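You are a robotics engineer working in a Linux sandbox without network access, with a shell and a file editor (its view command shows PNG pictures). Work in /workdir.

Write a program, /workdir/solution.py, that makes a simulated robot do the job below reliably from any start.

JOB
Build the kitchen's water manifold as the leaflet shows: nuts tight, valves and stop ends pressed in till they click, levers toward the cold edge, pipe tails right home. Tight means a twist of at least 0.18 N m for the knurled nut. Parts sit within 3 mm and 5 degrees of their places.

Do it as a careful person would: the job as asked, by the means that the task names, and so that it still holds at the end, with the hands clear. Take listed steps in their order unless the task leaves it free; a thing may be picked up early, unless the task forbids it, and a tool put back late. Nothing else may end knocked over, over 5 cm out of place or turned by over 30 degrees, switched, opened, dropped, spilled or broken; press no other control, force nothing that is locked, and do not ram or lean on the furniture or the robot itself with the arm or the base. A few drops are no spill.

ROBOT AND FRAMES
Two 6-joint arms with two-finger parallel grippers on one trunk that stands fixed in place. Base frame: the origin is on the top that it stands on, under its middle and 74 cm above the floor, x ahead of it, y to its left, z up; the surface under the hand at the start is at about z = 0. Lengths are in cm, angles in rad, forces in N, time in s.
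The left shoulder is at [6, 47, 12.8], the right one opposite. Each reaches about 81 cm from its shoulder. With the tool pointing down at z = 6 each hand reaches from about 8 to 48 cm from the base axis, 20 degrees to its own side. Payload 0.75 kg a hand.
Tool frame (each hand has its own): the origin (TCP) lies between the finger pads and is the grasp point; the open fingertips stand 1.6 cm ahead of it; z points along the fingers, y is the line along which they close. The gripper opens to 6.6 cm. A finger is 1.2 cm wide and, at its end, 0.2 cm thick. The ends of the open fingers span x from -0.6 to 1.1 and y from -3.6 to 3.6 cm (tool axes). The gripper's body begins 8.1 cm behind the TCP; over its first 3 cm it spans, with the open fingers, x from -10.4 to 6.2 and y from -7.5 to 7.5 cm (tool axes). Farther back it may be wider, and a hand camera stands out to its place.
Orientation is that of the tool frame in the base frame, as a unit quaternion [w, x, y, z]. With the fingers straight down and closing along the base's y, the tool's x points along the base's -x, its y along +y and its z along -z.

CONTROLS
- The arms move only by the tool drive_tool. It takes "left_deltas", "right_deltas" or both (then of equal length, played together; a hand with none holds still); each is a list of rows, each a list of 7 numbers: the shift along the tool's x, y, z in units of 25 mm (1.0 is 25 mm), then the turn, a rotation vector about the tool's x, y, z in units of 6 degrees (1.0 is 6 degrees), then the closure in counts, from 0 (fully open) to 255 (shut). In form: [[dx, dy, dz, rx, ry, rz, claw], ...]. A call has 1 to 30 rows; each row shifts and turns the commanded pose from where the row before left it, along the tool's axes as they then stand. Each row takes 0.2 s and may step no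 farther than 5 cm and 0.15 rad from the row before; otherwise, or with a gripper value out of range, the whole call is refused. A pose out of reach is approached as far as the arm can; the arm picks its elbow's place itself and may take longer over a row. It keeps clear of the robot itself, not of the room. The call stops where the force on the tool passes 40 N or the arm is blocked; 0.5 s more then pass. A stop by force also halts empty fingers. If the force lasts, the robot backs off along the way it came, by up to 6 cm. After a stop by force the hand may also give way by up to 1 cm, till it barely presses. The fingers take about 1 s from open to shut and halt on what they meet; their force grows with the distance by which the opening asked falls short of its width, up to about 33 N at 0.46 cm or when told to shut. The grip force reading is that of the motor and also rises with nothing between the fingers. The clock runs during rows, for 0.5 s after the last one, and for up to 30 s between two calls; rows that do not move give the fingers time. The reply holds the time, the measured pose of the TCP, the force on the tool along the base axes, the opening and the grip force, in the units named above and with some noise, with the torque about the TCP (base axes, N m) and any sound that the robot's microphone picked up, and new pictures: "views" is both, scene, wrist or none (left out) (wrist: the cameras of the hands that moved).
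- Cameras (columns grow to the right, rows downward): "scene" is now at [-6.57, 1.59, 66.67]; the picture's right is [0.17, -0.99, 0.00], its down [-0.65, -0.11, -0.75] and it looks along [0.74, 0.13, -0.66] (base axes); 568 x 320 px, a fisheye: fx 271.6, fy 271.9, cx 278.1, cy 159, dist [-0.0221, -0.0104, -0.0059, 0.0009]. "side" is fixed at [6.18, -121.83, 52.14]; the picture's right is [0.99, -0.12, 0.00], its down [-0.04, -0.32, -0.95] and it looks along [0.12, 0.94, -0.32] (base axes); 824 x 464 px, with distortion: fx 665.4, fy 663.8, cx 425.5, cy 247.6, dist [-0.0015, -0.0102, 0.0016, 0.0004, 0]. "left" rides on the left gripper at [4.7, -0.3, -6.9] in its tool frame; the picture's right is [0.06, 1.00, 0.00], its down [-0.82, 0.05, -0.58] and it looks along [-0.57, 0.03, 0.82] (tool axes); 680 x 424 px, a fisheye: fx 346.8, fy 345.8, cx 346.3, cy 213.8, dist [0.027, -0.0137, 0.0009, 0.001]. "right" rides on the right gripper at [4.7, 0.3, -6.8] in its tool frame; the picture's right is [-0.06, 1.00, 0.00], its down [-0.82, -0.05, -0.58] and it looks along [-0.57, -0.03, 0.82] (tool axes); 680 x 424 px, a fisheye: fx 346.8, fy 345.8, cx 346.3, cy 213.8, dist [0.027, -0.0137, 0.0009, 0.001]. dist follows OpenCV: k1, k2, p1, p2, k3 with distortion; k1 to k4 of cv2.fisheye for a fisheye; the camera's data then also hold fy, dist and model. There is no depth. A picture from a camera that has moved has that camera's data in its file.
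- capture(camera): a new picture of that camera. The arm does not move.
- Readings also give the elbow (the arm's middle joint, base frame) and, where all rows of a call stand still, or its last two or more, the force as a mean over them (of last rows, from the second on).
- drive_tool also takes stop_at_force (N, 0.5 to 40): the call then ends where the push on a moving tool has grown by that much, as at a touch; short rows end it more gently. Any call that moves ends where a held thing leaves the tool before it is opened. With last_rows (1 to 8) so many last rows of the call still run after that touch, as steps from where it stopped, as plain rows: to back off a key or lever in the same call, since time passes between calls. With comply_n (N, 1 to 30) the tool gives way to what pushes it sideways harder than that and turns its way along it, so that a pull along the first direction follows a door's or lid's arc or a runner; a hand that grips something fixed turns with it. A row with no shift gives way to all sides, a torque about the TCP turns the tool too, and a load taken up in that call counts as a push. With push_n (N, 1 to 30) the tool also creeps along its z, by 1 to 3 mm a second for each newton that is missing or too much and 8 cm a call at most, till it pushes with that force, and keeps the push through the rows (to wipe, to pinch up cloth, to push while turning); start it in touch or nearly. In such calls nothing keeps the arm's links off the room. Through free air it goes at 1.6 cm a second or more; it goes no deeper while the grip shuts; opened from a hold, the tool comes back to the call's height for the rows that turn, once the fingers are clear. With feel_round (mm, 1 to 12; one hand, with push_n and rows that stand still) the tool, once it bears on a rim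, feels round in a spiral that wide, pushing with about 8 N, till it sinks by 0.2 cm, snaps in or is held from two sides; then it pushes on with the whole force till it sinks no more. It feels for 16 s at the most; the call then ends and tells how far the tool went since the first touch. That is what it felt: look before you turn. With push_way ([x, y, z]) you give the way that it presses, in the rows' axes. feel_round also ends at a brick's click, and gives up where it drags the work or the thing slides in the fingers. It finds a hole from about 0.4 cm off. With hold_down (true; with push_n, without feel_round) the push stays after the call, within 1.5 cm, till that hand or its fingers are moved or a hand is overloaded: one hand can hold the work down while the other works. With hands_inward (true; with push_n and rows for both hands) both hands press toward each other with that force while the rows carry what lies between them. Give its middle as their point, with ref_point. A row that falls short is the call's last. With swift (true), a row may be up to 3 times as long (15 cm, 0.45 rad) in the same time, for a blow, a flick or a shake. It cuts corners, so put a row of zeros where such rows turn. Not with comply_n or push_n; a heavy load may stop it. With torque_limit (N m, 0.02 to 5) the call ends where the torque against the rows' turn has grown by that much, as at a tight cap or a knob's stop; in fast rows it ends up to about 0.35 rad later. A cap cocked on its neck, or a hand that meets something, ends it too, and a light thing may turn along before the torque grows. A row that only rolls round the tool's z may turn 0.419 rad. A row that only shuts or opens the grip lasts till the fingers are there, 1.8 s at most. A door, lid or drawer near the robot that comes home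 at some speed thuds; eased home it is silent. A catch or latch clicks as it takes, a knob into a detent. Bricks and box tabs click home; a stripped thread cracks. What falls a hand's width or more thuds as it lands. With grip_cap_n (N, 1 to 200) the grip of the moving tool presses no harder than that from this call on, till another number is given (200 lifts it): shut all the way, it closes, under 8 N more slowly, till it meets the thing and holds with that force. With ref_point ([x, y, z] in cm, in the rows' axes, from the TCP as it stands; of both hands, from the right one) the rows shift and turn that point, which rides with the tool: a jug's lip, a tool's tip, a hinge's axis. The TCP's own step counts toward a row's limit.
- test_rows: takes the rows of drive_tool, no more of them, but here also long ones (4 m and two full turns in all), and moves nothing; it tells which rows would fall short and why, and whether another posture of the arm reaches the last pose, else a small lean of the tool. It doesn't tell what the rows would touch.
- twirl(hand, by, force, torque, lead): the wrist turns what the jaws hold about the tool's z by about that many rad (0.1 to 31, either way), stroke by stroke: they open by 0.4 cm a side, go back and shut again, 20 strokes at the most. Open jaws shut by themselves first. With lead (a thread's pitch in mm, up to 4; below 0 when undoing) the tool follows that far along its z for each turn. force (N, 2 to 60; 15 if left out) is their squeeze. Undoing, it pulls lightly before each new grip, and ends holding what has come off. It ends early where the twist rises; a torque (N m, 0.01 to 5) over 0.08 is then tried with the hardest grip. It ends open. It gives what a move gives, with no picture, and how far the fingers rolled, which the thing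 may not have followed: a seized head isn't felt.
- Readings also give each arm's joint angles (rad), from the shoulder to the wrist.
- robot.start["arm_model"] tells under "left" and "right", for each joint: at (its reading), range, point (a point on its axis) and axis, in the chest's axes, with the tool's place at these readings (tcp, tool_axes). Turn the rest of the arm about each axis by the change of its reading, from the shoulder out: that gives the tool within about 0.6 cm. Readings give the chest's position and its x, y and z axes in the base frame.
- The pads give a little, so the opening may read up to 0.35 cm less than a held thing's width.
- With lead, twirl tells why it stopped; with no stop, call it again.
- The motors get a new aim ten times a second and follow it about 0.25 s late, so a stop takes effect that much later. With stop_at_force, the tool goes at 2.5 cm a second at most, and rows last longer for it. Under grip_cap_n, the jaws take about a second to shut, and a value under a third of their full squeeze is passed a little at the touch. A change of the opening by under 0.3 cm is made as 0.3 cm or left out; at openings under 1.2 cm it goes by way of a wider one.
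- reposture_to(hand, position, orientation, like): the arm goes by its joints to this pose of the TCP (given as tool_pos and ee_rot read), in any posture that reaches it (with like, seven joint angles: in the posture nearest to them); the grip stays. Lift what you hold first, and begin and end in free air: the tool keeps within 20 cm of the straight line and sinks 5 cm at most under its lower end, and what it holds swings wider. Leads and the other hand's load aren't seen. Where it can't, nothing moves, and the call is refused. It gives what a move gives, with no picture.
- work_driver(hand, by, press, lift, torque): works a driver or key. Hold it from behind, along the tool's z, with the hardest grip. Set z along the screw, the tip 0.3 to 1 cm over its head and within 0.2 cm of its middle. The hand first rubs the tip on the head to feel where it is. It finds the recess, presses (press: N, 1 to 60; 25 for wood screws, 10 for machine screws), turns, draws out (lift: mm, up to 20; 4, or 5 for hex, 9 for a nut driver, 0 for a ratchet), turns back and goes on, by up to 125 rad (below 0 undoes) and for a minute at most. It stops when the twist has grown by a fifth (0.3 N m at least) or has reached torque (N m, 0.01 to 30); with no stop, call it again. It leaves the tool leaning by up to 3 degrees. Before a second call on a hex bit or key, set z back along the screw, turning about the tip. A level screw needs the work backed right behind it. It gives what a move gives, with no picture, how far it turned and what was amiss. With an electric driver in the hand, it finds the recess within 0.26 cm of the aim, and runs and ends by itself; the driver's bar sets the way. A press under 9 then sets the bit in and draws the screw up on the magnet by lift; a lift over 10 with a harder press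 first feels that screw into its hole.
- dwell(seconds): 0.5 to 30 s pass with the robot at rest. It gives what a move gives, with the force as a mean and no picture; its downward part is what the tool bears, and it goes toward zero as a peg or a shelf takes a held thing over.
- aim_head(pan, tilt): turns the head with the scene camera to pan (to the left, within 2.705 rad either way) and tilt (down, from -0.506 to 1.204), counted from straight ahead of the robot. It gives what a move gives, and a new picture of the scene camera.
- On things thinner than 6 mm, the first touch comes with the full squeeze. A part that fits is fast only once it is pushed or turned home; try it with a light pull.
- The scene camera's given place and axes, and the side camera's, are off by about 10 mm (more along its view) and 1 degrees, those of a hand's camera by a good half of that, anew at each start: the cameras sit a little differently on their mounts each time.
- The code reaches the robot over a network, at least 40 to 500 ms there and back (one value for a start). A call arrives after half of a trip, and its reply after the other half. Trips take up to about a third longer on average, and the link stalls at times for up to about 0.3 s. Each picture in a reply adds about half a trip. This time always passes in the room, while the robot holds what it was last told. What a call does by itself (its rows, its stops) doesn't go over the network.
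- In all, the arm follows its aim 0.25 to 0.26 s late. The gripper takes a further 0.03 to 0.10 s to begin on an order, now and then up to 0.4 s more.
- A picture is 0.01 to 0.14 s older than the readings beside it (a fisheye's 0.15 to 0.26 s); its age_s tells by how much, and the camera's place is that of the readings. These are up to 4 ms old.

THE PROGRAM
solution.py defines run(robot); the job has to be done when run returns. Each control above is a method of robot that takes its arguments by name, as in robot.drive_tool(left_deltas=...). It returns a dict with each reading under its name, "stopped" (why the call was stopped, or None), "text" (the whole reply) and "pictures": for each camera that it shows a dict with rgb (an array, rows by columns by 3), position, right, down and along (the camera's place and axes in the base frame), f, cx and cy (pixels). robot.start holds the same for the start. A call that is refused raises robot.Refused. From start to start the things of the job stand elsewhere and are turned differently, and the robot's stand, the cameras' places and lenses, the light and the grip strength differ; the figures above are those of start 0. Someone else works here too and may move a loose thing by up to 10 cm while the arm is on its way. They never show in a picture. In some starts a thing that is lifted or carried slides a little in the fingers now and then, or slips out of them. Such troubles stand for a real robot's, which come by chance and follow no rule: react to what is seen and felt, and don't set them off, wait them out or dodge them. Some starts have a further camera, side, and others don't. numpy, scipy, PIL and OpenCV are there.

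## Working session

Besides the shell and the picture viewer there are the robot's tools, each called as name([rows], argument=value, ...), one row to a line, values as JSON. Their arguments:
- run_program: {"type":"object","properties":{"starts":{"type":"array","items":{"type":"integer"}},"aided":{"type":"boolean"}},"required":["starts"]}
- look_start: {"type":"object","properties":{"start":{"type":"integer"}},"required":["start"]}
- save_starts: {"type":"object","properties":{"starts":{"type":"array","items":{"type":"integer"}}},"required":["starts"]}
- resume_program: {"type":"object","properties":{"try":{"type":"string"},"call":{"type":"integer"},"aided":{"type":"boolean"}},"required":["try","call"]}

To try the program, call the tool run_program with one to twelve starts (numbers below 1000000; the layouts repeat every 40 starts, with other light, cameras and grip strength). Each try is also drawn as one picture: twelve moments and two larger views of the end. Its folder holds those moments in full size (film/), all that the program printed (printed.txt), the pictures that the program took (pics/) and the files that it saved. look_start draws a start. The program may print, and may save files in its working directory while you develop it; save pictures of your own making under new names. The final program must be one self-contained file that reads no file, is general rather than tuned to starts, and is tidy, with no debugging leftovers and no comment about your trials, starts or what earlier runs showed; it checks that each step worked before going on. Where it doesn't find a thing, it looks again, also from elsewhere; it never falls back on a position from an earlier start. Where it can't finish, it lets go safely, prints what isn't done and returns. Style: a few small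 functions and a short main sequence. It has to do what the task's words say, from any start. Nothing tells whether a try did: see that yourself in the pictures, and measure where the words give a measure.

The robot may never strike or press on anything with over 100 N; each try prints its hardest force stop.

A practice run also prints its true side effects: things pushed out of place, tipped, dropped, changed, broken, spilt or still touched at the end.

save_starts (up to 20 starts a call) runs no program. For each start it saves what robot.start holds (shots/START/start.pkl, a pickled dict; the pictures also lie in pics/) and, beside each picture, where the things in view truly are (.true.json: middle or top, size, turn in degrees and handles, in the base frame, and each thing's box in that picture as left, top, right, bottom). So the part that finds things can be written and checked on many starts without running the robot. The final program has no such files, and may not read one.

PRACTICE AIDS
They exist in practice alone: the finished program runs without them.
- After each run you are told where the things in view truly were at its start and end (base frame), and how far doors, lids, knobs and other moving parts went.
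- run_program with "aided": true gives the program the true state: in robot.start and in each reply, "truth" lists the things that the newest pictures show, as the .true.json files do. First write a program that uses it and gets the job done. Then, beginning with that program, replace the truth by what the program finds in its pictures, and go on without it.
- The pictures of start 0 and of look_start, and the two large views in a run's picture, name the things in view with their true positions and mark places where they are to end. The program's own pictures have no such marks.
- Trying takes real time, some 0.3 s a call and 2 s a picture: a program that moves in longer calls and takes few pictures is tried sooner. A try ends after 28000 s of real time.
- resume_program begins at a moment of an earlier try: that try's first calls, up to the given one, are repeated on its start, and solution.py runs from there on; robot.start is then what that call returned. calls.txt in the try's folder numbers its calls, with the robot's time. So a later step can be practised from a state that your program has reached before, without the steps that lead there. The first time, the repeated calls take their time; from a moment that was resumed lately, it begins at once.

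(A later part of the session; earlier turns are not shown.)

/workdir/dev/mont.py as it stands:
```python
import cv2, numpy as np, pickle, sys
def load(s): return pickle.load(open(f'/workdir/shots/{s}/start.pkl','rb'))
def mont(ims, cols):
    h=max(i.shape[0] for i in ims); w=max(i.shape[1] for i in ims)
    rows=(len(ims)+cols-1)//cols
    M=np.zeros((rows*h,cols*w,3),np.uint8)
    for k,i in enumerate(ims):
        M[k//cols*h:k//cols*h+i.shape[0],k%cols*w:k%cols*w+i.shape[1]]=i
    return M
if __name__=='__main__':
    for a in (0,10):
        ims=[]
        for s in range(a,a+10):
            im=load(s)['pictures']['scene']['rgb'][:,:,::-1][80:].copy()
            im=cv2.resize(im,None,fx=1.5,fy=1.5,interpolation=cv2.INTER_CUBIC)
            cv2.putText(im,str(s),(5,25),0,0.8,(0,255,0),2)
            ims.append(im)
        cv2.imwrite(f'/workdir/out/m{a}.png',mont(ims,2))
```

```bash
cd /workdir; cat src/d_sight.py src/g_kinds.py src/i_plan.py
```

```text
# ---------------------------------------------------------------- sight

def picture_pose(picture):
    u, _, v = np.linalg.svd(np.array([picture["right"], picture["down"], picture["along"]]).T)
    return shift(*picture["position"]) @ turn(*Rotation.from_matrix(u @ v).as_rotvec())


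def contrast(inner, outer):
    """Weights of red, green and blue that tell one colour from another beside it, whatever the shade."""
    a, b = unit(np.array(COLOURS[inner], float)), unit(np.array(COLOURS[outer or "wood"], float))
    if inner == outer:
        return np.zeros(3)
    if inner in ("black", "hole"):
        return -b / 2
    if outer in ("black", "hole"):
        return a / 2
    return unit(a - (a @ b) * b)


class View:
    """A hand camera's picture, with the readings that belong to it."""

    def __init__(self, arm):
        self.arm, self.joints, self.reading, self.opening = arm, arm.joints, arm.reading, arm.opening
        self.picture = arm.reply["pictures"][arm.side]
        self.rgb = self.picture["rgb"].astype(np.float32)
        self.told, self.likenesses = picture_pose(self.picture), {}
        self.place()

    def place(self):
        correction = self.arm.correction(self.joints)
        self.pose, self.tool = correction @ self.told @ self.arm.mount, correction @ self.reading
        self.fingers = Thing("fingers", fingers(self.opening), self.tool)
        self.clear = self.shows(np.indices(self.rgb.shape[:2])[::-1].transpose(1, 2, 0)).astype(np.float32)
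        for solid in self.fingers.solids:
            rim = self.pixels(apply(self.tool, solid.outline(apply(inv(self.tool), self.pose[:3, 3]), 0.02)[0]))
            if len(rim):
                cv2.fillPoly(self.clear, [rim.astype(np.int32)], 0)

    def pixels(self, points):
        p, local = self.picture, (points - self.pose[:3, 3]) @ self.pose[:3, :3]
        radius = norm(local[..., :2], axis=-1, keepdims=True) + 1e-9
        angle = np.arctan2(radius, local[..., 2:])
        bent = angle * np.polyval([*p["dist"][::-1], 1], np.minimum(angle, 1.4) ** 2)
        return local[..., :2] * bent / radius * (p["f"], p["fy"]) + (p["cx"], p["cy"])

    def shows(self, pixels):
        size = np.array(self.rgb.shape[1::-1])
        return ((pixels > 4) & (pixels < size - 5)).all(-1) & (norm(pixels - size / 2, axis=-1) < 0.53 * size[0])

    def sample(self, pixels, image=None):
        return cv2.remap(self.rgb if image is None else image, pixels.astype(np.float32), None, cv2.INTER_LINEAR,
                         borderMode=cv2.BORDER_REPLICATE)

    def cast(self, points, things):
        """For the rays toward these points: the solids that they meet first, and how far away."""
        solids, runs = [None], [np.full(len(points), 1e3)]
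        for thing in things:
            eye = apply(inv(thing.pose), self.pose[:3, 3])
            rays = unit(points - self.pose[:3, 3]) @ thing.pose[:3, :3]
            solids += thing.solids
            runs += [solid.entry(eye, rays) for solid in thing.solids]
        return np.array(solids)[np.argmin(runs, 0)], np.min(runs, 0)


class Edges:
    """The visible outline of a thing in one view, and where the picture has it."""

    def __init__(self, view, thing, others):
        self.view = view
        eye, focal = apply(inv(thing.pose), view.pose[:3, 3]), view.picture["f"]
        sharp = [solid for solid in thing.solids if solid.sharp]
        outlines = [solid.outline(eye, 4 / focal) for solid in sharp]
        owners = np.repeat(sharp, [len(points) for points, _ in outlines])
        points, normals = (np.vstack(column) for column in zip(*outlines))
        depth = norm(points - eye, axis=1)
        aside = normals * depth[:, None] / focal
        scene = [thing, *others] + [view.fingers] * (thing.name != "fingers")
        inner, _ = view.cast(apply(thing.pose, points - 1.5 * aside), scene)
        outer, run = view.cast(apply(thing.pose, points + 2 * aside), scene)
        weights = np.array([contrast(a.colour, b and b.colour) for a, b in zip(owners, outer)]).reshape(-1, 3)
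        keep = (inner == owners) & (run > depth - 0.6) & weights.any(1)
        keep &= view.shows(view.pixels(apply(thing.pose, points)))
        self.points, self.aside, self.weights, self.owners = points[keep], aside[keep], weights[keep], owners[keep]
        self.scale = focal / np.median(depth) if len(depth) else 1

    def seek(self, pose, reach):
        """Looks for the strongest edge within reach (cm) of each point."""
        self.targets = self.view.pixels(apply(pose, self.points))
        self.normals = unit(self.view.pixels(apply(pose, self.points + self.aside)) - self.targets)
        self.width = max(2.0, reach * self.scale)
        self.found = np.zeros(len(self.points), bool)
        if not len(self.points):
            return
        steps = np.arange(-self.width - 2, self.width + 2.01, 0.5)
        lines = self.targets[:, None] + steps[:, None] * self.normals[:, None]
        along = self.normals[:, None, ::-1] * (1, -1)
        profile = np.einsum("nlc,nc->nl", sum(self.view.sample(lines + k * along) for k in (-1, 0, 1)), self.weights)
        slope = cv2.GaussianBlur(np.gradient(profile, axis=1) / -1.5, (9, 1), 1.4)[:, 3:-3]
        peaks = (slope[:, 1:-1] >= slope[:, :-2]) & (slope[:, 1:-1] >= slope[:, 2:])
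        best = np.argmax(slope[:, 1:-1] * peaks * (1 - 0.4 * abs(steps[4:-4]) / self.width), 1)
        before, peak, after = (slope[np.arange(len(best)), best + k] for k in range(3))
        offset = steps[4 + best] + np.clip(0.25 * (before - after) / (before - 2 * peak + after - 1e-9), -0.5, 0.5)
        self.targets = self.targets + offset[:, None] * self.normals
        self.found = (peak > 2) & (peak >= before) & (peak >= after)

    def misses(self, pose):
        return ((self.view.pixels(apply(pose, self.points)) - self.targets) * self.normals).sum(1)[self.found]


def fit(thing, views, others, give, reach=0.7, frame=None):
    """A copy of the thing, moved till its outline lies on the pictures' edges; give tells how freely it may turn
    about and shift along the frame's axes, or its own. Its support is the share of the outline that was found."""
    def misses(six):
        return np.concatenate([edge.misses(frame @ step(six) @ local) for edge in edges])

    frame = thing.pose if frame is None else frame
    fitted, local, six = thing.at(thing.pose), inv(frame) @ thing.pose, np.zeros(6)
    for share in (1, 0.7, 0.4, 0.2, 0.1, 0.1):
        edges = [Edges(view, fitted, others) for view in views]
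        for edge in edges:
            edge.seek(fitted.pose, share * reach)
        slack = np.concatenate([np.full(edge.found.sum(), max(0.6, edge.width / 4)) for edge in edges])
        for _ in range(4):
            six, fitted.certainty = improve(misses, six, np.array(give), slack)
        fitted.pose = frame @ step(six) @ local
    fitted.seen = sum(len(edge.points) for edge in edges)
    fitted.support = (abs(misses(six)) < 2 * slack).sum() / (fitted.seen + 5)
    return fitted


def best_fit(thing, view, others, give, frame, poses=(), enough=0):
    """The better of a wide and a narrow fit. Where its support is not enough, the thing is also sought at the poses."""
    def attempt(pose, reach=0.7):
        return fit(thing.at(pose), [view], others, give, reach, frame)

    near = max((attempt(thing.pose, reach) for reach in (0.7, 0.25)), key=lambda seen: seen.support)
    far = max(map(attempt, poses), key=lambda seen: seen.support) if near.support < enough else near
    return far if far.support > near.support + 0.08 and far.seen > near.seen / 2 else near


def lever_turn(part, view, others):
    """The turn about its axis that brings a valve's lever to where the view surely shows it; else no turn."""
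    if LEVER[0] not in part.solids or abs(unit(part.pose[:3, 3] - view.pose[:3, 3]) @ part.pose[:3, 0]) > 0.7:
        return np.eye(4)
    body, offers = Thing("body", part.solids[:-len(LEVER)], part.pose), [(0.3, 0)]
    for angle in np.arange(-45, 46, 9) * DEG:
        seen = fit(Thing("lever", LEVER, part.pose @ turn(z=angle)), [view], [body, *others],
                   (0.001, 0.001, 0.15, 0.02, 0.02, 0.02), 0.35)
        angle = gap(part.pose, seen.pose)[2]
        offers.append((seen.support - 0.15 * abs(angle), angle))
    note("  lever", max(offers)[0], max(offers)[1] / DEG)
    return turn(z=max(offers)[1])


def likeness(view, colour):
    """A picture that is 1 where the view has this colour, and 0 where it has not."""
    if colour not in view.likenesses:
        red, green, blue = np.log(cv2.GaussianBlur(view.rgb, (0, 0), 0.7) + 15).transpose(2, 0, 1)
        warm, cool = red - green, blue - green
        around = cv2.medianBlur(np.uint8(np.clip(128 + 200 * (cool - warm), 0, 255)), 61) / 200 - 0.64
        bright = cv2.medianBlur(np.uint8(40 * red), 61) / 40
        tests = {"red": [warm - 0.5, 2 * (cool + 0.35)], "blue": [cool - warm - 0.6],
                 "copper": [warm - 0.42, -0.25 - cool], "brass": [-0.7 - cool, 0.6 - warm],
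                 "white": [np.maximum(1.5 * (cool - warm - around - 0.1), 3 * (blue - np.log(260))),
                           0.35 - abs(cool - warm), green - bright + 0.5],
                 "black": [bright - 0.45 - red, 0.4 - abs(cool - warm)],
                 "hole": [np.maximum(bright - 0.35 - green, warm - 0.42)]}[colour]
        view.likenesses[colour] = np.clip(0.5 + np.min(tests, 0) / 0.25, 0, 1).astype(np.float32)
    return view.likenesses[colour]


def filling(views, colour, points):
    """How well each point of a grid has the colour in the views that show it, steep views counting most."""
    total, seen = 0, 0.01
    for view in views:
        pixels = view.pixels(points)
        weight = view.sample(pixels, view.clear) * unit(points - view.pose[:3, 3])[..., 2] ** 6
        total, seen = total + weight * view.sample(pixels, likeness(view, colour)), seen + weight
    return (total / seen).astype(np.float32)


def search(thing, marks, views, area, yaws, count):
    """Likely poses of a thing that may be shifted within the area and turned by any of the yaws.
    Each mark is a colour and a height at which the thing is cut and compared with the views."""
    cell = 0.25
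    half = int((max(norm(apply(thing.pose, s.corners)[:, :2], axis=1).max() for s in thing.solids) + 1) / cell)
    own = np.stack(np.meshgrid(*[np.arange(-half, half + 1) * cell] * 2), -1)
    floor = np.stack(np.meshgrid(*(np.arange(low - half * cell, high + half * cell, cell) for low, high in area)), -1)
    scores = 0
    for colour, height in marks:
        inside = (thing.distance(np.insert(own, 2, height, -1), colour) < 0).astype(np.float32)
        rim = cv2.dilate(inside, cv2.getStructuringElement(cv2.MORPH_ELLIPSE, (9, 9))) - inside
        pattern, filled = inside / inside.sum() - rim / rim.sum(), filling(views, colour, np.insert(floor, 2, height, -1))
        turned = (cv2.warpAffine(pattern, cv2.getRotationMatrix2D((half, half), -yaw / DEG, 1), pattern.shape) for yaw in yaws)
        scores = scores + np.array([cv2.matchTemplate(filled, one, cv2.TM_CCORR) for one in turned]) / len(marks)
    best, found = scores.max(0), []
    while len(found) < count and best.max() > 0.15:
        row, column = np.unravel_index(best.argmax(), best.shape)
        yaw = yaws[scores[:, row, column].argmax()]
        found.append((best.max(), shift(*floor[row + half, column + half]) @ turn(z=yaw) @ thing.pose))
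        cv2.circle(best, (int(column), int(row)), 7, 0, -1)
    return found


# ---------------------------------------------------------------- kinds of parts

HOLD = np.dtype([("pose", float, (4, 4)), ("width", float), ("price", float)])
SPARE, PAD = 1.0, (0.3, 0, 0.9)
ROUND, ENDS = turns(15), turns(180)
FROM_ABOVE = np.array([0, 8, -8, 16, -16, 24, -24, 32, -32, 42, -42]) * DEG
FROM_ASIDE = np.array([90, -90, 75, -75, 105, -105]) * DEG
FROM_BELOW, ON_BOSS = [np.pi], 42.5 * DEG
PEG_FEET = {"red valve": 1.2, "blue valve": 1.2, "stop end": 1.2, "pipe": 0.8}


def lying(radius, length, roll=0, tilt=np.pi / 2):
    return shift(z=radius) @ turn(y=tilt) @ turn(z=roll) @ shift(z=-length / 2)


def overturned(height):
    return shift(z=height) @ turn(x=np.pi)


def pinches(point, width, azimuths, leans, pad=PAD, price=0):
    """Holds that bring a place on the pads to a point of the part: the tool's pose in the part's frame, the width
    and a price. Leaning back costs extra, as the part then hides its seat from the camera."""
    return [(hand_pose(point, azimuth, lean) @ inv(shift(*pad)), width, price + 0.6 * (-1 < lean < -0.2))
            for azimuth in azimuths for lean in leans]


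class Kind:
    """A part's shape and number, the turns that leave it the same, the ways to hold it, and the ways it may rest:
    each of these is a pose with marks and yaws for search()."""

    def __init__(self, name, solids, count, symmetry, pinches, rests):
        self.name, self.solids, self.count, self.pinches, self.rests = name, solids, count, pinches, rests
        self.symmetry = np.array([turn(z=angle) for angle in symmetry])
        self.points = skin(solids, 0.8)

    @cached_property
    def holds(self):
        shape = Thing(self.name, self.solids, np.eye(4))
        return np.array([(pose, width, price) for pose, width, price in self.pinches
                         if all(shape.distance(apply(pose, hand_points(width + spare))).min() > 0.08
                                for spare in (0.4, SPARE))], HOLD)


def manifold_kind(name, colour):
    return Kind(name, manifold(colour), 1, [0],
                [hold for x in (0, -1.5, 1.5, -3, 3) for hold in pinches((x, 0, 1), 2.6, ENDS, FROM_ABOVE, price=abs(x) / 3)],
                [(shift(z=0.6), [(colour, 4.7), (colour, 2.3), ("brass", 2)], turns(3))])


def valve_kind(colour):
    over_lever = [end + angle * DEG for end in ENDS for angle in (-24, -12, 0, 12, 24)]
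    return Kind(colour + " valve", valve(colour), 3, [0],
                pinches((0, 0, 4.4), 2.6, ROUND, FROM_ABOVE)
                + [hold for z in (2.8, 5.75) for hold in pinches((0, 0, z), 2.6, ROUND, FROM_ASIDE)]
                + pinches((0, -0.5, 3), 3.6, over_lever, FROM_ASIDE, (0.3, 0, 0.6))
                + pinches((0, 0, 0.3), 1.5, ROUND, [*FROM_ASIDE[:2], *FROM_BELOW]),
                [(shift(z=1.2), [(colour, 7.1), ("white", 5.8)], turns(15))]
                + [(lying(1.3, 6, roll * DEG), [(colour, 1.3), ("white", 0.7)], turns(10)) for roll in (20, 160)])


KINDS = {kind.name: kind for kind in (
    manifold_kind("hot manifold", "red"), manifold_kind("cold manifold", "blue"), valve_kind("red"), valve_kind("blue"),
    Kind("clamp", clamp(), 2, ENDS,
         [hold for x in (0, -1.5, 1.5) for hold in pinches((x, 0, 1.15), 2.0, ENDS, FROM_ABOVE, price=abs(x) / 4)]
         + [hold for x in (-4, 4) for hold in pinches((x, 0, 1.15), 2.0, ENDS, FROM_ABOVE, (0.3, 0, 1.25), 1.2)]
         + [hold for x in (-3, 3) for hold in pinches((x, 0, 1.15), 2.0, ENDS, FROM_BELOW, (0.4, 0, 1.4))],
         [(shift(z=0.4), [("white", 1.79)], turns(5, 180)), (overturned(1.8), [("white", 0.89)], turns(5, 180))]),
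    Kind("nut", nut(), 2, ROUND,
         pinches((0, 0, 1.05), 2.4, ROUND, [0, *FROM_ASIDE[:2], *FROM_BELOW, 0.6, -0.6], (0.2, 0, 0.95)),
         [(shift(z=0.4), [("black", 1.5)], [0]), (overturned(2), [("black", 1)], [0]),
          (lying(1.5, 2.1), [("black", 1.5)], turns(20)), (lying(1.5, 2.1, 0, ON_BOSS), [("black", 1.6)], turns(20))]),
    Kind("stop end", stop_end(), 2, ROUND,
         pinches((0, 0, 2.35), 2.4, ROUND, [*FROM_ABOVE, *FROM_ASIDE[:2]])
         + pinches((0, 0, 0.4), 1.5, ROUND, [*FROM_ASIDE[:2], *FROM_BELOW]),
         [(shift(z=1.2), [("black", 4.1)], [0]), (shift(), [("black", 2.8)], [0]),
          (overturned(3), [("black", 1.4)], [0]), (lying(1.2, 4), [("black", 1.2)], turns(20))]),
    Kind("pipe", pipe(), 6, ROUND,
         [hold for z in (4.3, 5.2) for hold in pinches((0, 0, z), 1.5, ROUND, FROM_ABOVE[FROM_ABOVE > -0.2], price=z / 3 - 1.4)]
         + pinches((0, 0, 2.5), 1.5, ROUND, FROM_ASIDE, (0.3, 0, 1.05)),
         [(shift(z=0.8), [("copper", 7.7), ("copper", 5), ("copper", 3)], [0]),
          (lying(0.75, 7), [("copper", 0.75)], turns(10, 180))]))}


# ---------------------------------------------------------------- planning

REGRIP, DETOUR = 2.0, 9.0
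HUBS = np.array([shift(x, 0, 22) @ turn(*spin) for x in (22, 32) for spin in Rotation.random(150, 1).as_rotvec()])


def other(bench, arm):
    return bench.arms[arm is bench.arms[0]]


def jostling(*holds):
    """A price that grows as two hands with these holds come near each other, also on their way in and out."""
    price = 0
    for still, moving in holds, holds[::-1]:
        points = np.vstack([apply(moving["pose"] @ shift(z=-back), hand_points(moving["width"] + spare))
                            for back, spare in ((0, 0), (0, SPARE), (1.3, SPARE), (4, SPARE), (8, SPARE))])
        for solids, least, ample in (fingers(still["width"]), 0.2, 1), (HAND_BODY, 1.8, 3.5):
            free = Thing("hand", solids, still["pose"]).distance(points).min()
            price = max(price, np.interp(free, (least, ample), (1.2, 0), left=np.inf))
    return price


class Route:
    """Prices the ways of a part to one of its targets: straight, by way of a stand on which it is gripped anew,
    and by way of the other hand. After repeated mishaps the prices vary at random, so that other ways get tried."""

    def __init__(self, bench, part, targets):
        self.bench, self.part, self.kind, self.targets = bench, part, KINDS[part.name], targets
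        self.relief = Relief(bench.obstacles(part))
        self.stands = bench.stands(self.kind, self.relief)
        self.whim = 0.5 * max(0, bench.failures - 1)

    def effort(self, arm, poses, holds, in_air=False):
        """How awkward it is for the hand to have the part at each pose with each hold; infinite where it cannot."""
        tools = poses[:, None] @ holds["pose"]
        lean = np.arccos(np.clip(-tools[..., 2, 2], -1, 1))
        if in_air:
            room = np.minimum(arm.room(tools, self.part), arm.room(tools @ shift(z=-8), self.part))
            able, costs = (room > 0.1) & (arm.sign * tools[..., 1, 2] < -0.3), 0.2 * lean
        else:
            room = np.minimum(arm.room(tools, self.part), arm.room(shift(z=2.5) @ tools, self.part))
            able, costs = (room > 0) & (lean < 0.8), lean + 3 * lean ** 2
        costs += np.interp(room, (0, 0.15, 0.35), (1.6, 0.4, 0)) + 0.02 * abs(arm.joints_for(tools)[..., 5]) + holds["price"]
        costs += self.whim * np.random.random(costs.shape)
        for width in set(holds["width"]):
            some = able & (holds["width"] == width)
            costs[some] += self.relief.crowding(tools[some], hand_points(width + SPARE))
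        return np.where(able, costs, np.inf)

    def final_effort(self, arm, holds):
        """The effort at the targets, where a nut has to be held along its axis."""
        askew = (self.kind.name == "nut") & (holds["pose"][:, 2, 2] > -0.99)
        return np.where(askew, np.inf, self.effort(arm, self.targets, holds))

    @cached_property
    def stand_costs(self):
        costs = np.full(len(self.stands), np.inf)
        for arm in self.bench.arms:
            onward = self.final_effort(arm, self.kind.holds).min(0)
            able = np.isfinite(onward)
            costs = np.minimum(costs, (self.effort(arm, self.stands, self.kind.holds[able]) + onward[able]).min(1, initial=np.inf))
        return costs + REGRIP

    def set_down(self, arm, holds, by_stand):
        """For each hold the least cost to the end, and the place where the hand then sets the part down."""
        places, costs = self.targets, self.final_effort(arm, holds)
        if by_stand:
            useful = np.argsort(self.stand_costs)[:150]
            places = np.concatenate([places, self.stands[useful]])
            costs = np.vstack([costs, self.effort(arm, self.stands[useful], holds) + self.stand_costs[useful, None]])
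        return costs.min(0), places[costs.argmin(0)]

    @cache
    def takings(self, taker):
        onward = self.set_down(taker, self.kind.holds, True)[0]
        holds = self.kind.holds[np.isfinite(onward)]
        return holds, self.effort(taker, HUBS, holds, True) + onward[np.isfinite(onward)]

    def pass_on(self, arm, hold):
        """The least cost to the end by way of the other hand, with the hub where they meet and that hand's hold."""
        holds, costs = self.takings(other(self.bench, arm))
        costs, best = costs + self.effort(arm, HUBS, hold[None], True) + REGRIP, (np.inf, None, None)
        for k in np.argsort(costs.min(0)):
            hub = costs[:, k].argmin()
            if costs[hub, k] < best[0]:
                best = min(best, (costs[hub, k] + jostling(hold, holds[k]), HUBS[hub], holds[k]), key=lambda way: way[0])
        return best

    def cheapest(self, offers):
        """Of the offers, each an arm with holds and their costs so far, the best: its cost, arm and hold,
        where to bring the part, and the other hand's hold if that is to take it there."""
        best = (np.inf,)
        for regrips in 0, 1:
            for arm, holds, costs in offers:
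                if len(holds) and best[0] > regrips * REGRIP + costs.min():
                    onward, places = self.set_down(arm, holds, regrips > 0)
                    k = (costs + onward).argmin()
                    best = min(best, (costs[k] + onward[k], arm, holds[k], places[k], None), key=lambda plan: plan[0])
        for arm, holds, costs in offers:
            for k in np.argsort(costs)[:12]:
                if best[0] > 2 * REGRIP + costs[k]:
                    onward, hub, taken = self.pass_on(arm, holds[k])
                    best = min(best, (costs[k] + onward, arm, holds[k], hub, taken), key=lambda plan: plan[0])
        return best

    def plan(self):
        """The best plan for the part as it rests or is held. Where it has no other, it names no place:
        the part is then to be laid down somewhere else first."""
        offers = [(arm, np.array([(arm.hold, arm.width, 0)], HOLD), np.zeros(1))
                  for arm in self.bench.arms if arm.held is self.part]
        for arm in [] if offers else self.bench.arms:
            costs = self.effort(arm, self.part.pose[None], self.kind.holds)[0]
            offers.append((arm, self.kind.holds[np.isfinite(costs)], costs[np.isfinite(costs)]))
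        detours = [(DETOUR + costs.min(), arm, holds[costs.argmin()], None, None) for arm, holds, costs in offers if len(holds)]
        return min(self.cheapest(offers), *detours, (np.inf,), key=lambda plan: plan[0])
```

```bash
cd /workdir; cat src/a_geom.py src/b_shapes.py src/c_parts.py src/f_calib.py; cat dev/build.sh dev/full.py dev/logger.py dev/sub.py
```

```text
"""Builds the water manifold of the leaflet. Lengths in cm, poses as 4 x 4 matrices in the base frame."""
from collections import namedtuple
from contextlib import suppress
from functools import cache, cached_property
from itertools import islice, product

import cv2
import numpy as np
from numpy.linalg import inv, norm
from scipy.spatial import ConvexHull
from scipy.spatial.transform import Rotation

DEG = np.pi / 180
UP = np.array([0.0, 0.0, 1.0])


class Mishap(Exception):
    """A step did not go as planned."""


# ---------------------------------------------------------------- poses

def turn(x=0.0, y=0.0, z=0.0):
    out = np.eye(4)
    out[:3, :3] = cv2.Rodrigues(np.array([x, y, z], float))[0]
    return out


def shift(x=0.0, y=0.0, z=0.0):
    out = np.eye(4)
    out[:3, 3] = x, y, z
    return out


def step(six):
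    """The pose given by a rotation vector and a shift."""
    return shift(*six[3:]) @ turn(*six[:3])


def gap(a, b):
    """The step that leads from pose a to pose b, in a's axes."""
    d = inv(a) @ b
    return np.r_[Rotation.from_matrix(d[:3, :3]).as_rotvec(), d[:3, 3]]


def apply(pose, points):
    return np.asarray(points, float) @ pose[:3, :3].T + pose[:3, 3]


def unit(v):
    return v / (norm(v, axis=-1, keepdims=True) + 1e-12)


def heading(v):
    return np.arctan2(v[1], v[0])


def turns(every, span=360):
    return np.arange(0, span, every) * DEG


def improve(misses, x, spread, slack):
    """One robust least-squares step for x, which is expected within spread of 0; also the data's certainty."""
    now = misses(x)
    slopes = np.array([misses(x + 1e-4 * nudge) - now for nudge in np.eye(len(x))]).T / 1e-4
    weights = 1 / (4 * (slack ** 2 + now ** 2))
    certainty = slopes.T @ (slopes * weights[:, None])
    return x - np.linalg.solve(certainty + np.diag(spread ** -2.0), slopes.T @ (now * weights) + x / spread ** 2), certainty


def hand_pose(point, azimuth, lean=0.0):
    """A tool at the point with its fingers down, leaning so that they point toward the azimuth."""
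    return shift(*point) @ turn(z=azimuth) @ turn(y=np.pi - lean)

# ---------------------------------------------------------------- shapes

COLOURS = {"red": (200, 45, 45), "blue": (45, 85, 170), "copper": (165, 75, 35), "brass": (190, 140, 30),
           "white": (200, 200, 200), "black": (45, 45, 45), "hole": (5, 5, 5), "wood": (200, 165, 115)}


class Solid:
    """A convex piece of a thing. Its outline is sought in the pictures unless it is not sharp."""

    def __init__(self, corners, colour=None, sharp=True):
        self.corners, self.colour, self.sharp = np.array(corners, float), colour, sharp and colour is not None
        self.faces = np.unique(ConvexHull(self.corners).equations.round(5), axis=0)
        self.middle = self.corners.mean(0)
        self.radius = norm(self.corners - self.middle, axis=1).max()

    def distance(self, points):
        return (points @ self.faces[:, :3].T + self.faces[:, 3]).max(-1)

    def entry(self, eye, rays):
        """How far each ray runs before it meets the solid."""
        near = np.flatnonzero(norm(np.cross(rays, self.middle - eye), axis=1) < self.radius)
        slope = rays[near] @ self.faces[:, :3].T + 1e-12
        run = -(self.faces[:, :3] @ eye + self.faces[:, 3]) / slope
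        enter, leave = np.where(slope < 0, run, 0).max(1), np.where(slope > 0, run, np.inf).min(1)
        out = np.full(len(rays), np.inf)
        out[near] = np.where(enter < leave, enter, np.inf)
        return out

    def outline(self, eye, spacing):
        """Points on the outline as seen from the eye, and the outward normals there."""
        look = unit(self.middle - eye)
        offsets = self.corners - eye
        if (offsets @ look).min() < 0.1:
            return np.zeros((0, 3)), np.zeros((0, 3))
        flat = offsets @ np.linalg.svd(look[None])[2][1:].T / (offsets @ look)[:, None]
        ring = cv2.convexHull(flat.astype(np.float32), returnPoints=False).ravel()
        first, second = self.corners[ring], self.corners[np.roll(ring, -1)]
        across = np.cross(unit(first - eye), unit(second - eye))
        run = np.r_[0, np.cumsum(norm(across, axis=1))]
        side, share = np.divmod(np.interp(np.arange(spacing / 2, run[-1], spacing), run, np.arange(len(run))), 1)
        side = side.astype(int)
        normals = unit(across * -np.sign(across @ look)[:, None])
        return first[side] + share[:, None] * (second - first)[side], normals[side]


def block(xs, ys, zs, colour=None, sharp=True):
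    return Solid([(x, y, z) for x in xs for y in ys for z in zs], colour, sharp)


def rod(radius, zs, colour=None, sharp=True, at=np.eye(4), sides=24):
    """A round solid, with one radius or with one for each height."""
    angles = np.arange(sides) * 2 * np.pi / sides
    return Solid(apply(at, [(r * np.cos(a), r * np.sin(a), z) for a in angles for r, z in np.broadcast(radius, zs)]),
                 colour, sharp)


class Thing:
    def __init__(self, name, solids, pose):
        self.name, self.solids, self.pose = name, solids, pose
        corners = np.vstack([solid.corners for solid in solids])
        self.low, self.high = corners.min(0), corners.max(0)

    def at(self, pose):
        return Thing(self.name, self.solids, pose)

    def distance(self, points, colour=None):
        local = apply(inv(self.pose), points)
        return np.min([s.distance(local) for s in self.solids if colour in (None, s.colour)], axis=0)


def skin(solids, spacing):
    """Points all over the solids, about this far apart."""
    points = [solid.corners for solid in solids]
    for corners in points[:]:
        pairs = corners[ConvexHull(corners).simplices[:, [[0, 1], [1, 2], [2, 0]]].reshape(-1, 2)]
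        points += [np.linspace(a, b, 2 + int(norm(b - a) / spacing)) for a, b in pairs]
    points = np.vstack(points)
    return points[np.unique(np.round(points / spacing), axis=0, return_index=True)[1]]


def joined(things):
    """The things as one, in the frame of the first."""
    first = things[0]
    return Thing(first.name, [Solid(apply(inv(first.pose) @ thing.pose, solid.corners), solid.colour, solid.sharp)
                              for thing in things for solid in thing.solids], first.pose)


class Relief:
    """The height of whatever stands on the bench, cell by cell."""
    CELL, CORNER, SIZE = 0.15, np.float32([-20, -75]), (640, 1000)

    def __init__(self, things):
        self.tops = {0: np.zeros(self.SIZE[::-1], np.float32)}
        pieces = [apply(thing.pose, solid.corners) for thing in things for solid in thing.solids]
        for corners in sorted(pieces, key=lambda corners: corners[:, 2].max()):
            cv2.fillConvexPoly(self.tops[0], cv2.convexHull(self.cells(corners)), corners[:, 2].max())

    def cells(self, points):
        return np.clip((points[..., :2] - self.CORNER) / self.CELL, 0, np.float32(self.SIZE) - 1).astype(np.int32)

    def headroom(self, points, margin=0):
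        """How high each point is above the highest thing within the margin."""
        if margin not in self.tops:
            size = 2 * round(margin / self.CELL) + 1
            self.tops[margin] = cv2.dilate(self.tops[0], cv2.getStructuringElement(cv2.MORPH_ELLIPSE, (size, size)))
        cells = self.cells(points)
        return points[..., 2] - self.tops[margin][cells[..., 1], cells[..., 0]]

    def crowding(self, tools, points):
        """A price for each tool pose, which grows as the tool's points come near to things."""
        prices, points = np.zeros(len(tools)), np.float32(points)
        for chunk in np.array_split(np.arange(len(tools)), 1 + len(tools) // 500):
            placed = points @ np.float32(tools[chunk, :3, :3].swapaxes(1, 2)) + np.float32(tools[chunk, None, :3, 3])
            placed[..., 2] += 0.15 + 0.15 * np.minimum(points[:, 2], 0)
            for margin, price in (0.9, 0.15), (0.6, 0.4), (0.3, 1.2), (0.15, 3), (0, np.inf):
                near = self.headroom(placed, margin).min(1) < 0
                chunk, placed = chunk[near], placed[near]
                prices[chunk] = price
        return prices


# ---------------------------------------------------------------- the parts, each in its own frame

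def fingers(opening):
    solids = []
    for side in (1, -1):
        tip = [(0.93, -0.03, 1.6), (-0.1, -0.03, 1.6), (0.93, 0.15, 1.5), (-0.1, 0.15, 1.5)]
        waist = [(1.44, 1.6, -1.4), (-1.25, 0.31, -1.4), (1.3, 0.0, -1.4), (-1.0, 1.6, -1.4)]
        root = [(2.5, 4.2, -6.2), (-3.1, 0.85, -6.2), (2.0, 0.6, -6.2), (-2.5, 4.2, -6.2)]
        for corners, sharp in ((tip + waist, True), (waist + root, False)):
            solids.append(Solid([(x, side * (opening / 2 + y), z) for x, y, z in corners], "black", sharp))
    return solids


HAND_BODY = [block((-3.5, 3.5), (-7.5, 7.5), (-11, -8.1)), block((3, 6.2), (-2, 2), (-11, -5.5)),
             block((-10.4, -3.5), (-3, 3), (-14, -10.3)), rod(4.5, (-24, -11), sides=8)]


@cache
def hand_points(opening):
    return np.vstack([skin(fingers(opening)[::2], 0.6), skin(fingers(opening)[1::2], 1.2), skin(HAND_BODY, 2.5)])


PORTS, ROW, STUD, FLOOR = (-7.2, -2.4, 2.4, 7.2), 4.0, 10.8, 1.4


def plate():
    solids = [block((-13.5, 13.5), (-8.5, 8.5), (0, 0.8), "white", False)]
    for side, colour in ((1, "red"), (-1, "blue")):
        solids += [block((-8.5, 8.5), side * np.array(ys), (0.8, 0.82), colour) for ys in ((2.6, 5.4), (6.7, 8.1))]
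        solids.append(rod(0.3, (0.8, 5.4), "white", False, shift(x=side * STUD), 8))
        for xs in (9.6, 12.1), (-12.1, -9.6):
            solids += [block(xs, side * (ROW + np.array(ys)), (0.8, top), "black", False)
                       for ys, top in (((-2, -1.35), 2.8), ((-1.35, 1.35), FLOOR), ((1.35, 2), 2.8))]
        solids += [block(xs, side * (ROW + np.array([-2, 2])), (0.8, top), "black", False)
                   for xs, top in (((-12.5, -12.1), 1.7), ((12.1, 12.5), 2.8))]
    return solids


def manifold(colour):
    section = [(a * y, 1.3 + b * z) for a in (1, -1) for b in (1, -1) for y, z in ((1.3, 0.87), (0.87, 1.3))]
    along = shift(z=1.3) @ turn(y=np.pi / 2) @ turn(z=np.pi / 6)
    solids = [Solid([(x, y, z) for x in (-12, 12) for y, z in section], "brass"),
              rod(0.75, (-13.2, -12), "brass", False, along, 8), rod(1.3, (-15.25, -13.2), colour, True, along, 6)]
    for x in PORTS:
        solids += [rod(1.19, (3.85, 4.3), colour, True, shift(x)), rod(1.05, (2.6, 3.85), "brass", False, shift(x), 12),
                   rod(0.79, (4.3, 4.31), "hole", False, shift(x), 8)]
    return solids


def clamp():
    solids = [block((-5.8, 5.8), (-1, 1), (1.38, 1.4), "white"), block((-5.8, 5.8), (-1, 1), (0.92, 1.38)),
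              block((-5.4, 5.4), (-1, 1), (0.9, 0.92), "white"), rod(0.35, (1.4, 1.41), "hole"), rod(0.35, (0.89, 0.9), "hole")]
    for xs in (-5.8, -5.4), (5.4, 5.8):
        solids += [block(xs, (-1, 1), (0.02, 0.92)), block(xs, (-1, 1), (0, 0.02), "white")]
    return solids


def nut():
    return [rod(1.245, (0.5, 1.6), "black"), rod(0.7, (0, 0.5), "black"), rod(0.31, (1.6, 1.61), "hole"),
            rod(0.31, (-0.01, 0), "hole")]


LEVER = [block((-0.35, 0.35), (-2.35, -1.8), (2.15, 4.75), "white"), block((-0.35, 0.35), (-1.8, -1.2), (2.5, 3.3), "white", False)]


def valve(colour):
    return [rod(0.75, (0, 1.5), "white"), rod(1.27, (1.5, 5.4), colour), rod(1.32, (5.4, 5.85), "white"),
            rod(1.27, (5.85, 6), colour), rod(0.79, (6, 6.01), "hole"), *LEVER]


def stop_end():
    return [rod((1.19, 1.19, 1.09), (1.4, 2.9, 3), "black"), rod((0.6, 0.75, 0.75), (0, 0.15, 1.4), "black")]


def pipe():
    return [rod(0.755, (0, 7), "copper"), rod(0.65, (7, 7.01), "hole"), rod(0.65, (-0.01, 0), "hole")]


HOLES, RACK_TOP = [(6.4 * i, 5.4 * k) for i in range(-1, 2) for k in range(-2, 3) if (i, k) != (1, -2)], 2.5


def rack():
    return ([block((-9.6, 9.6), (-13.5, 13.5), (0, RACK_TOP)), block((-10, 10), (-13.8, 13.8), (0, 0.8))]
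            + [rod(0.85, (RACK_TOP, RACK_TOP + 0.02), "hole", True, shift(*hole), 16) for hole in HOLES])


# ---------------------------------------------------------------- calibration

WORKPLACE = np.array([28.0, 4.0, 0.0])
PLATE_MARKS = [("red", 0.81), ("blue", 0.81)]
MOUNT_SPREAD = np.array([0.5 * DEG] * 3 + [0.5, 0.5, 1.0])
OFFSET_SPREAD = np.array([1.2, 0.4, 0.4, 3, 3, 3]) * DEG


def sight_fingers(view):
    starts = [view.fingers.at(view.tool @ shift(x, 0, z)) for x in (-0.7, 0.7) for z in (-1.6, 0, 1.6)]
    return max((fit(start, [view], [], [0.02] * 3 + [1] * 3, 1.0) for start in starts), key=lambda f: f.support)


def sight_plate(view, guess, doubt, yaws):
    area = [(middle - doubt, middle + doubt) for middle in guess.pose[:2, 3]]
    poses = search(guess.at(np.eye(4)), PLATE_MARKS, [view], area, yaws, 3)
    fits = [fit(guess.at(pose), [view], [], [0.1] * 3 + [2] * 3, 0.9) for _, pose in poses]
    return max((f for f in fits if f.support > 0.7 and f.seen > 100), key=lambda f: f.support * f.seen, default=None)


def adjust(arms, plate, sightings):
    """Finds the joint offsets, the camera mounts and the plate's pose that explain the sightings best."""
    def settle(x):
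        plate.pose = flat @ shift(*x[:2]) @ turn(z=x[2])
        for arm, own in zip(arms, x[3:].reshape(-1, 12)):
            arm.offsets, arm.mount = own[:6], step(own[6:])

    def misses(x):
        settle(x)
        return np.concatenate([
            root @ gap(view.told @ view.arm.mount @ seen,
                       view.reading if name == "fingers" else inv(view.arm.correction(view.joints)) @ plate.pose)
            for view, name, seen, root in sightings])

    flat = shift(*plate.pose[:2, 3]) @ turn(z=heading(plate.pose[:, 0]))
    spread = np.concatenate([[10, 10, 0.5]] + [OFFSET_SPREAD, MOUNT_SPREAD] * len(arms))
    x = np.zeros(len(spread))
    for _ in range(8):
        x, _ = improve(lambda x: misses(x) / 6, x, spread, 0.4)
    return misses(x)


def sighting(view, thing):
    floor = np.diag([0.1 * DEG] * 3 + [0.02] * 3) ** 2
    doubt = inv(thing.certainty + 1e-3 * np.eye(6)) + floor
    return view, thing.name, inv(view.pose) @ thing.pose, np.linalg.cholesky(inv(doubt)).T


def facing(target, azimuth, lean, distance, roll=0.0, slant=0.34):
    """A tool pose whose camera sees the target this far away, and by the slant off the fingers' direction."""
    pose = hand_pose((0, 0, 0), azimuth, lean) @ turn(x=roll)
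    return shift(*(target - apply(pose, CAMERA + distance * np.array([-np.sin(slant), 0, np.cos(slant)])))) @ pose


TOUR = [(0, .45, 0), (-.7, .1, .3), (-1.5, -.1, -.3), (-1.6, .4, .2), (-.6, -.4, 0), (0, .1, -.35), (.7, -.3, .3),
        (1.6, .1, -.3), (1.5, -.4, .2), (.7, .5, 0), (.2, .6, .3), (-.4, .6, -.3)]


def calibrate(arms):
    """Each hand looks at its own fingers, and at the plate from many sides. Returns the plate."""
    board, sightings, known = Thing("plate", plate(), shift(*WORKPLACE)), [], False
    for arm in arms:
        arm.move(arm.home)
    for arm in arms:
        views = []
        for swing, lean, roll in TOUR * 2:
            middle = board.pose[:3, 3]
            goal = arm.within_reach(facing(middle, heading(middle - arm.shoulder) + swing, lean, 27, roll))
            if len(views) == len(TOUR) or arm.room(goal) < 0 or (goal @ shift(z=-HAND))[0, 3] < 14:
                continue
            arm.move(goal, rest=2, views="wrist")
            view = View(arm)
            if len(views) < 2:
                sightings.append(sighting(view, sight_fingers(view)))
                adjust(arms, board, sightings)
                view.place()
            yaws = heading(board.pose[:, 0]) + np.arange(-8, 9, 4) * DEG if known else np.arange(0, 360, 5) * DEG
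            seen = sight_plate(view, board, 7 if known else 20, yaws)
            if seen:
                board.pose, known = seen.pose, True
                views.append(view)
                sightings.append(sighting(view, seen))
                misses = adjust(arms, board, sightings)
                note("cal", arm.side, round(seen.support, 2), seen.seen, np.median(abs(misses)), abs(misses).max())
        arm.move(arm.home)
    return board


#!/bin/bash
# usage: build.sh [experiment.py]
cd /workdir
if [ -n "$1" ]; then cat src/[a-x]_*.py dev/logger.py "$@" > solution.py; else cat src/*.py > solution.py; fi
def main(robot):
    build(Bench([Arm(robot, "left"), Arm(robot, "right")]))

import pickle, sys, time, traceback
np.set_printoptions(precision=2, suppress=True, linewidth=200)
class Logger:
    def __init__(s,robot):
        s._r=robot; s.start=robot.start; s.Refused=robot.Refused; s.log=[('start',{},s.strip(robot.start))]; s.truth=robot.start.get('truth'); s.n=0
    def strip(s,r):
        r=dict(r); r['pictures']={k:{a:b for a,b in v.items() if a!='rgb'} for k,v in r.get('pictures',{}).items()}; return r
    def __getattr__(s,n):
        def f(**kw):
            r=getattr(s._r,n)(**kw); s.log.append((n,kw,s.strip(r))); s.truth=r.get('truth',s.truth); s.n+=1; return r
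        return f
    def save(s): pickle.dump(s.log,open('log.pkl','wb'))
LOG=[]
def run(robot):
    robot=Logger(robot); LOG.append(robot)
    try: main(robot)
    except Exception: note('CRASH',traceback.format_exc()); print(traceback.format_exc()[-500:])
    finally: robot.save(); print('calls',robot.n,'cpu %.0f'%time.process_time())
def note(*a):
    with open('notes.txt','a') as f: print(LOG[0].n+LOG[0].n0,*[round(float(x),2) if isinstance(x,(float,np.floating)) else x for x in a],file=f)
def checkpoint(B):
    if not B.rack: return
    r=B.arms[0].robot; T=lambda t:(t.name,t.pose)
    pickle.dump(dict(arms=[{k:getattr(a,k) for k in ('offsets','mount','trim','claw','command','aim','lead','known','hold','width')}|{'held':B.loose.index(a.held) if a.held else None} for a in B.arms],plate=B.plate.pose,rack=B.rack.pose,behind=B.fixtures[1].pose,loose=[T(t) for t in B.loose],fitted={SEATS.index(s):T(t) for s,t in B.fitted.items()}),open('ck%d.pkl'%(r.n+r.n0),'wb'))
    note('checkpoint',len(B.fitted),'t=%.0f'%B.arms[0].robot.log[-1][2]['time'],'cpu=%.0f'%time.process_time()); r.save()
Logger.n0=0
def restore(robot,f):
    d=pickle.load(open('/workdir/runs/'+f,'rb')); arms=[Arm(robot,'left'),Arm(robot,'right')]; robot.n0=int(f.split('ck')[-1][:-4])
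    B=Bench(arms); B.plate=Thing('plate',plate(),d['plate']); B.rack=Thing('rack',rack(),d['rack']); B.fixtures.append(Thing('behind',TRAY_AND_LEAFLET,d['behind']))
    B.loose=[Thing(n,KINDS[n].solids,p) for n,p in d['loose']]; B.fitted={SEATS[k]:Thing(n,KINDS[n].solids,p) for k,(n,p) in d['fitted'].items()}
    for a,s in zip(arms,d['arms']): a.__dict__.update(s); a.held=None if s['held'] is None else B.loose[s['held']]
    pickle.dump({a.side:(a.offsets,a.mount) for a in arms}|{'plate':B.plate.pose},open('cal.pkl','wb'))
    return B
def calibrated(B):
    pickle.dump({a.side:(a.offsets,a.mount) for a in B.arms}|{'plate':B.plate.pose},open('cal.pkl','wb')); note('calibrated')
U=np.array([DEG]*3+[1]*3)
import glob
def sub(a,b,n=1):
    fs=[f for f in glob.glob('/workdir/src/*.py') if a in open(f).read()]
    assert len(fs)==1,(fs,a)
    s=open(fs[0]).read(); assert n==0 or s.count(a)==1,(s.count(a),a); open(fs[0],'w').write(s.replace(a,b))
def func(name,new):
    """replace a top-level function or a method by name (def line prefix)"""
    import re
    hits=[]
    for f in glob.glob('/workdir/src/*.py'):
        s=open(f).read()
        for m in re.finditer(r'^( *)def %s\('%name,s,re.M): hits.append((f,s,m))
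    assert len(hits)==1,(name,len(hits))
    f,s,m=hits[0]; ind=len(m.group(1))
    e=re.compile(r'\n+(?= {0,%d}[^ \n])|\n+\Z'%ind).search(s,m.end())
    open(f,'w').write(s[:m.start()]+new.strip('\n')+s[e.start():] if new.strip() else s[:m.start()]+s[e.end():])
```

```bash
cd /workdir; ls runs | tail -15; cat > dev/t70.py <<'E'
import pickle,glob,collections,re
c=collections.Counter()
for f in sorted(glob.glob('/workdir/runs/03[012]_*/log.pkl')):
    for n,kw,r in pickle.load(open(f,'rb')):
        h=[l for l in r.get('text','').splitlines() if l.startswith('heard')]
        if h: c[re.sub(r'[\d.]+','#',' | '.join(h))[:160]]+=1
for k,v in c.most_common(): print(v,k)
E
python3 dev/t70.py; cat dev/t42.py; cat dev/lib.py
```

```text
031_start191
031_start194
032_start226
032_start227
032_start228
032_start230
032_start232
032_start233
032_start235
032_start236
032_start237
032_start238
032_start239
033_start228
034_start228
239 heard: snap
1 heard: pop
1 heard: thud
from t10 import *
import lib,re,os
# t42.py [-v] RUN[:call] ... : re-run surveys offline
verbose='-v' in sys.argv
def survey_at(run,c):
    cks=sorted(int(f.split('ck')[-1][:-4]) for f in glob.glob(f'/workdir/runs/{run}/ck*.pkl'))
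    W=runviews(run,0,c,12 if run<'031' else 15)[0]; prev=[k for k in cks if k<c]
    B=bench(run,prev[-1] if prev else c,W); B.fixtures.append(Thing('b',TRAY_AND_LEAFLET,B.rack.pose)); B.failures=int(bool(prev))
    B.plate.pose=bench(run,c,W).plate.pose
    if not prev: B.loose=[]
    return B,W
def truth(run):
    s=int(run.split('start')[1])%40; T={}
    for f in glob.glob(f'/workdir/shots/{s}/pics/*.true.json'):
        d=json.load(open(f))
        for t in (d['things'] if isinstance(d,dict) else d): T[(t['name'],tuple(t['centre']))]=t
    return list(T.values())
if __name__=='__main__':
  lib.note=lambda *a:(print(*a) if verbose else None)
  for arg in [a for a in sys.argv[1:] if a[0]!='-']:
    run,_,only=arg.partition(':')
    calls=[(int(l.split()[0]),l.split('missing')[1].strip()) for l in open(f'/workdir/runs/{run}/notes.txt') if 'SURVEY' in l]
    for k,(c,was) in enumerate(calls):
        if only and only!='f' and c!=int(only) or only=='f' and k or k>2 and not only: continue
        B,W=survey_at(run,c); t0=time.process_time(); B.recognise(W)
        odd=[(t.name,middle(t).round(1).tolist(),round(t.support,2),round(t.pose[2,2],1)) for t in B.loose if t.support<.7 or not upright(t) and t.name!='blue valve']
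        if not k:
            for t in truth(run):
                if t['name']=='bridge clamp':
                    m=min([x for x in B.loose if x.name=='clamp'],key=lambda x:norm(middle(x)-t['centre']),default=None)
                    if m is None or norm(middle(m)-t['centre'])>1.3 or upright(m)!=(t['tilt']<90): odd.append(('CLAMP WRONG',t['centre'],t['tilt']))
        print(run,c,'%.0fs'%(time.process_time()-t0),'was',was,'now',{n:B.missing(n) for n in KINDS if B.missing(n)},odd,flush=True)
import glob, pickle, sys, json
sys.path.insert(0,'/workdir/dev')
for _f in sorted(glob.glob("/workdir/src/[a-x]_*.py")): exec(compile(open(_f).read(),_f,'exec'))
from mont import mont, load
np.set_printoptions(precision=2, suppress=True, linewidth=200)
class Fake:
    def __init__(s,start): s.start=start
def loadrun(d):
    d=glob.glob(f'/workdir/runs/{d}*')[0] if not d.startswith('/') else d
    log=pickle.load(open(d+'/log.pkl','rb'))
    files={c:sorted(glob.glob(d+f'/pics/*_{c}.png'),key=lambda f:int(f.split('/')[-1].split('_')[0])) for c in ('left','right','scene','side')}
    for n,kw,r in log:
        for c,p in r['pictures'].items(): p['file']=files[c].pop(0)
    return log
def mkview(arm,r):
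    p=r['pictures'][arm.side]
    if 'rgb' not in p: p['rgb']=cv2.imread(p['file'])[:,:,::-1]
    arm.take(r); return View(arm)
def overlay(view,things,others=(),zoom=1,crop=None,reach=0.1,gamma=.75):
    im=(255*(view.rgb[:,:,::-1]/255)**gamma).astype(np.uint8); im=cv2.resize(im,None,fx=zoom,fy=zoom,interpolation=cv2.INTER_CUBIC); P=[]
    for t in things:
        e=Edges(view,t,[o for o in list(things)+list(others) if o is not t]); e.seek(t.pose,reach); uv=view.pixels(apply(t.pose,e.points)); P.append(uv)
        m=np.full(len(uv),9.); m[e.found]=e.misses(t.pose)
        for u,k in zip(uv,m): cv2.circle(im,(int((u[0]+.5)*zoom),int((u[1]+.5)*zoom)),1 if zoom>1.5 else 0,(0,255,0) if abs(k)<1.2 else (255,0,255),-1)
    if crop:
        c=(view.pixels(np.mean([apply(t.pose,np.vstack([s.corners for s in t.solids])).mean(0) for t in things],0))*zoom)
        im=cv2.getRectSubPix(im,crop,(float(c[0]),float(c[1])))
    return im
def save(ims,cols,name='a'): cv2.imwrite(f'/workdir/out/{name}.png',mont(ims,cols))
def note(*a): print(*a)
def runviews(d,first=0,last=10**9,n=None):
    log=loadrun(d); st=log[0][2]; arms={s:Arm(Fake(st),s) for s in ('left','right')}
    cal=pickle.load(open(glob.glob(f'/workdir/runs/{d}*')[0]+'/cal.pkl','rb'))
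    for s,a in arms.items(): a.offsets,a.mount=cal[s]
    V=[]
    todo=[(i,s,r) for i,(m,kw,r) in enumerate(log) for s in r['pictures'] if s in arms and first<i<=last and m!='capture']
    for i,s,r in todo[-(n or 0):]: v=mkview(arms[s],r); v.call=i; V.append(v)
    return V,cal,log
def ortho(v,pose,xr,yr,res=.02,gamma=.7,grid=1):
    X=np.stack(np.meshgrid(np.arange(xr[0],xr[1],res),np.arange(yr[1],yr[0],-res),[0.]),-1)[:,:,0]
    o=cv2.remap(v.rgb,v.pixels(apply(pose,X)).astype(np.float32),None,cv2.INTER_CUBIC); o=(255*np.clip(o/255,0,1)**gamma).astype(np.uint8)[:,:,::-1].copy()
    for x in np.arange(np.ceil(xr[0]),xr[1],grid):
        u=int((x-xr[0])/res); cv2.putText(o,'%g'%x,(u-4,12),0,.35,(0,255,0))
        for y in np.arange(np.ceil(yr[0]),yr[1],grid): cv2.circle(o,(u,int((yr[1]-y)/res)),1,(0,255,0),-1)
    for y in np.arange(np.ceil(yr[0]),yr[1],grid): cv2.putText(o,'%g'%y,(0,int((yr[1]-y)/res)+3),0,.35,(0,255,0))
    return o
U=np.array([DEG]*3+[1]*3)
```

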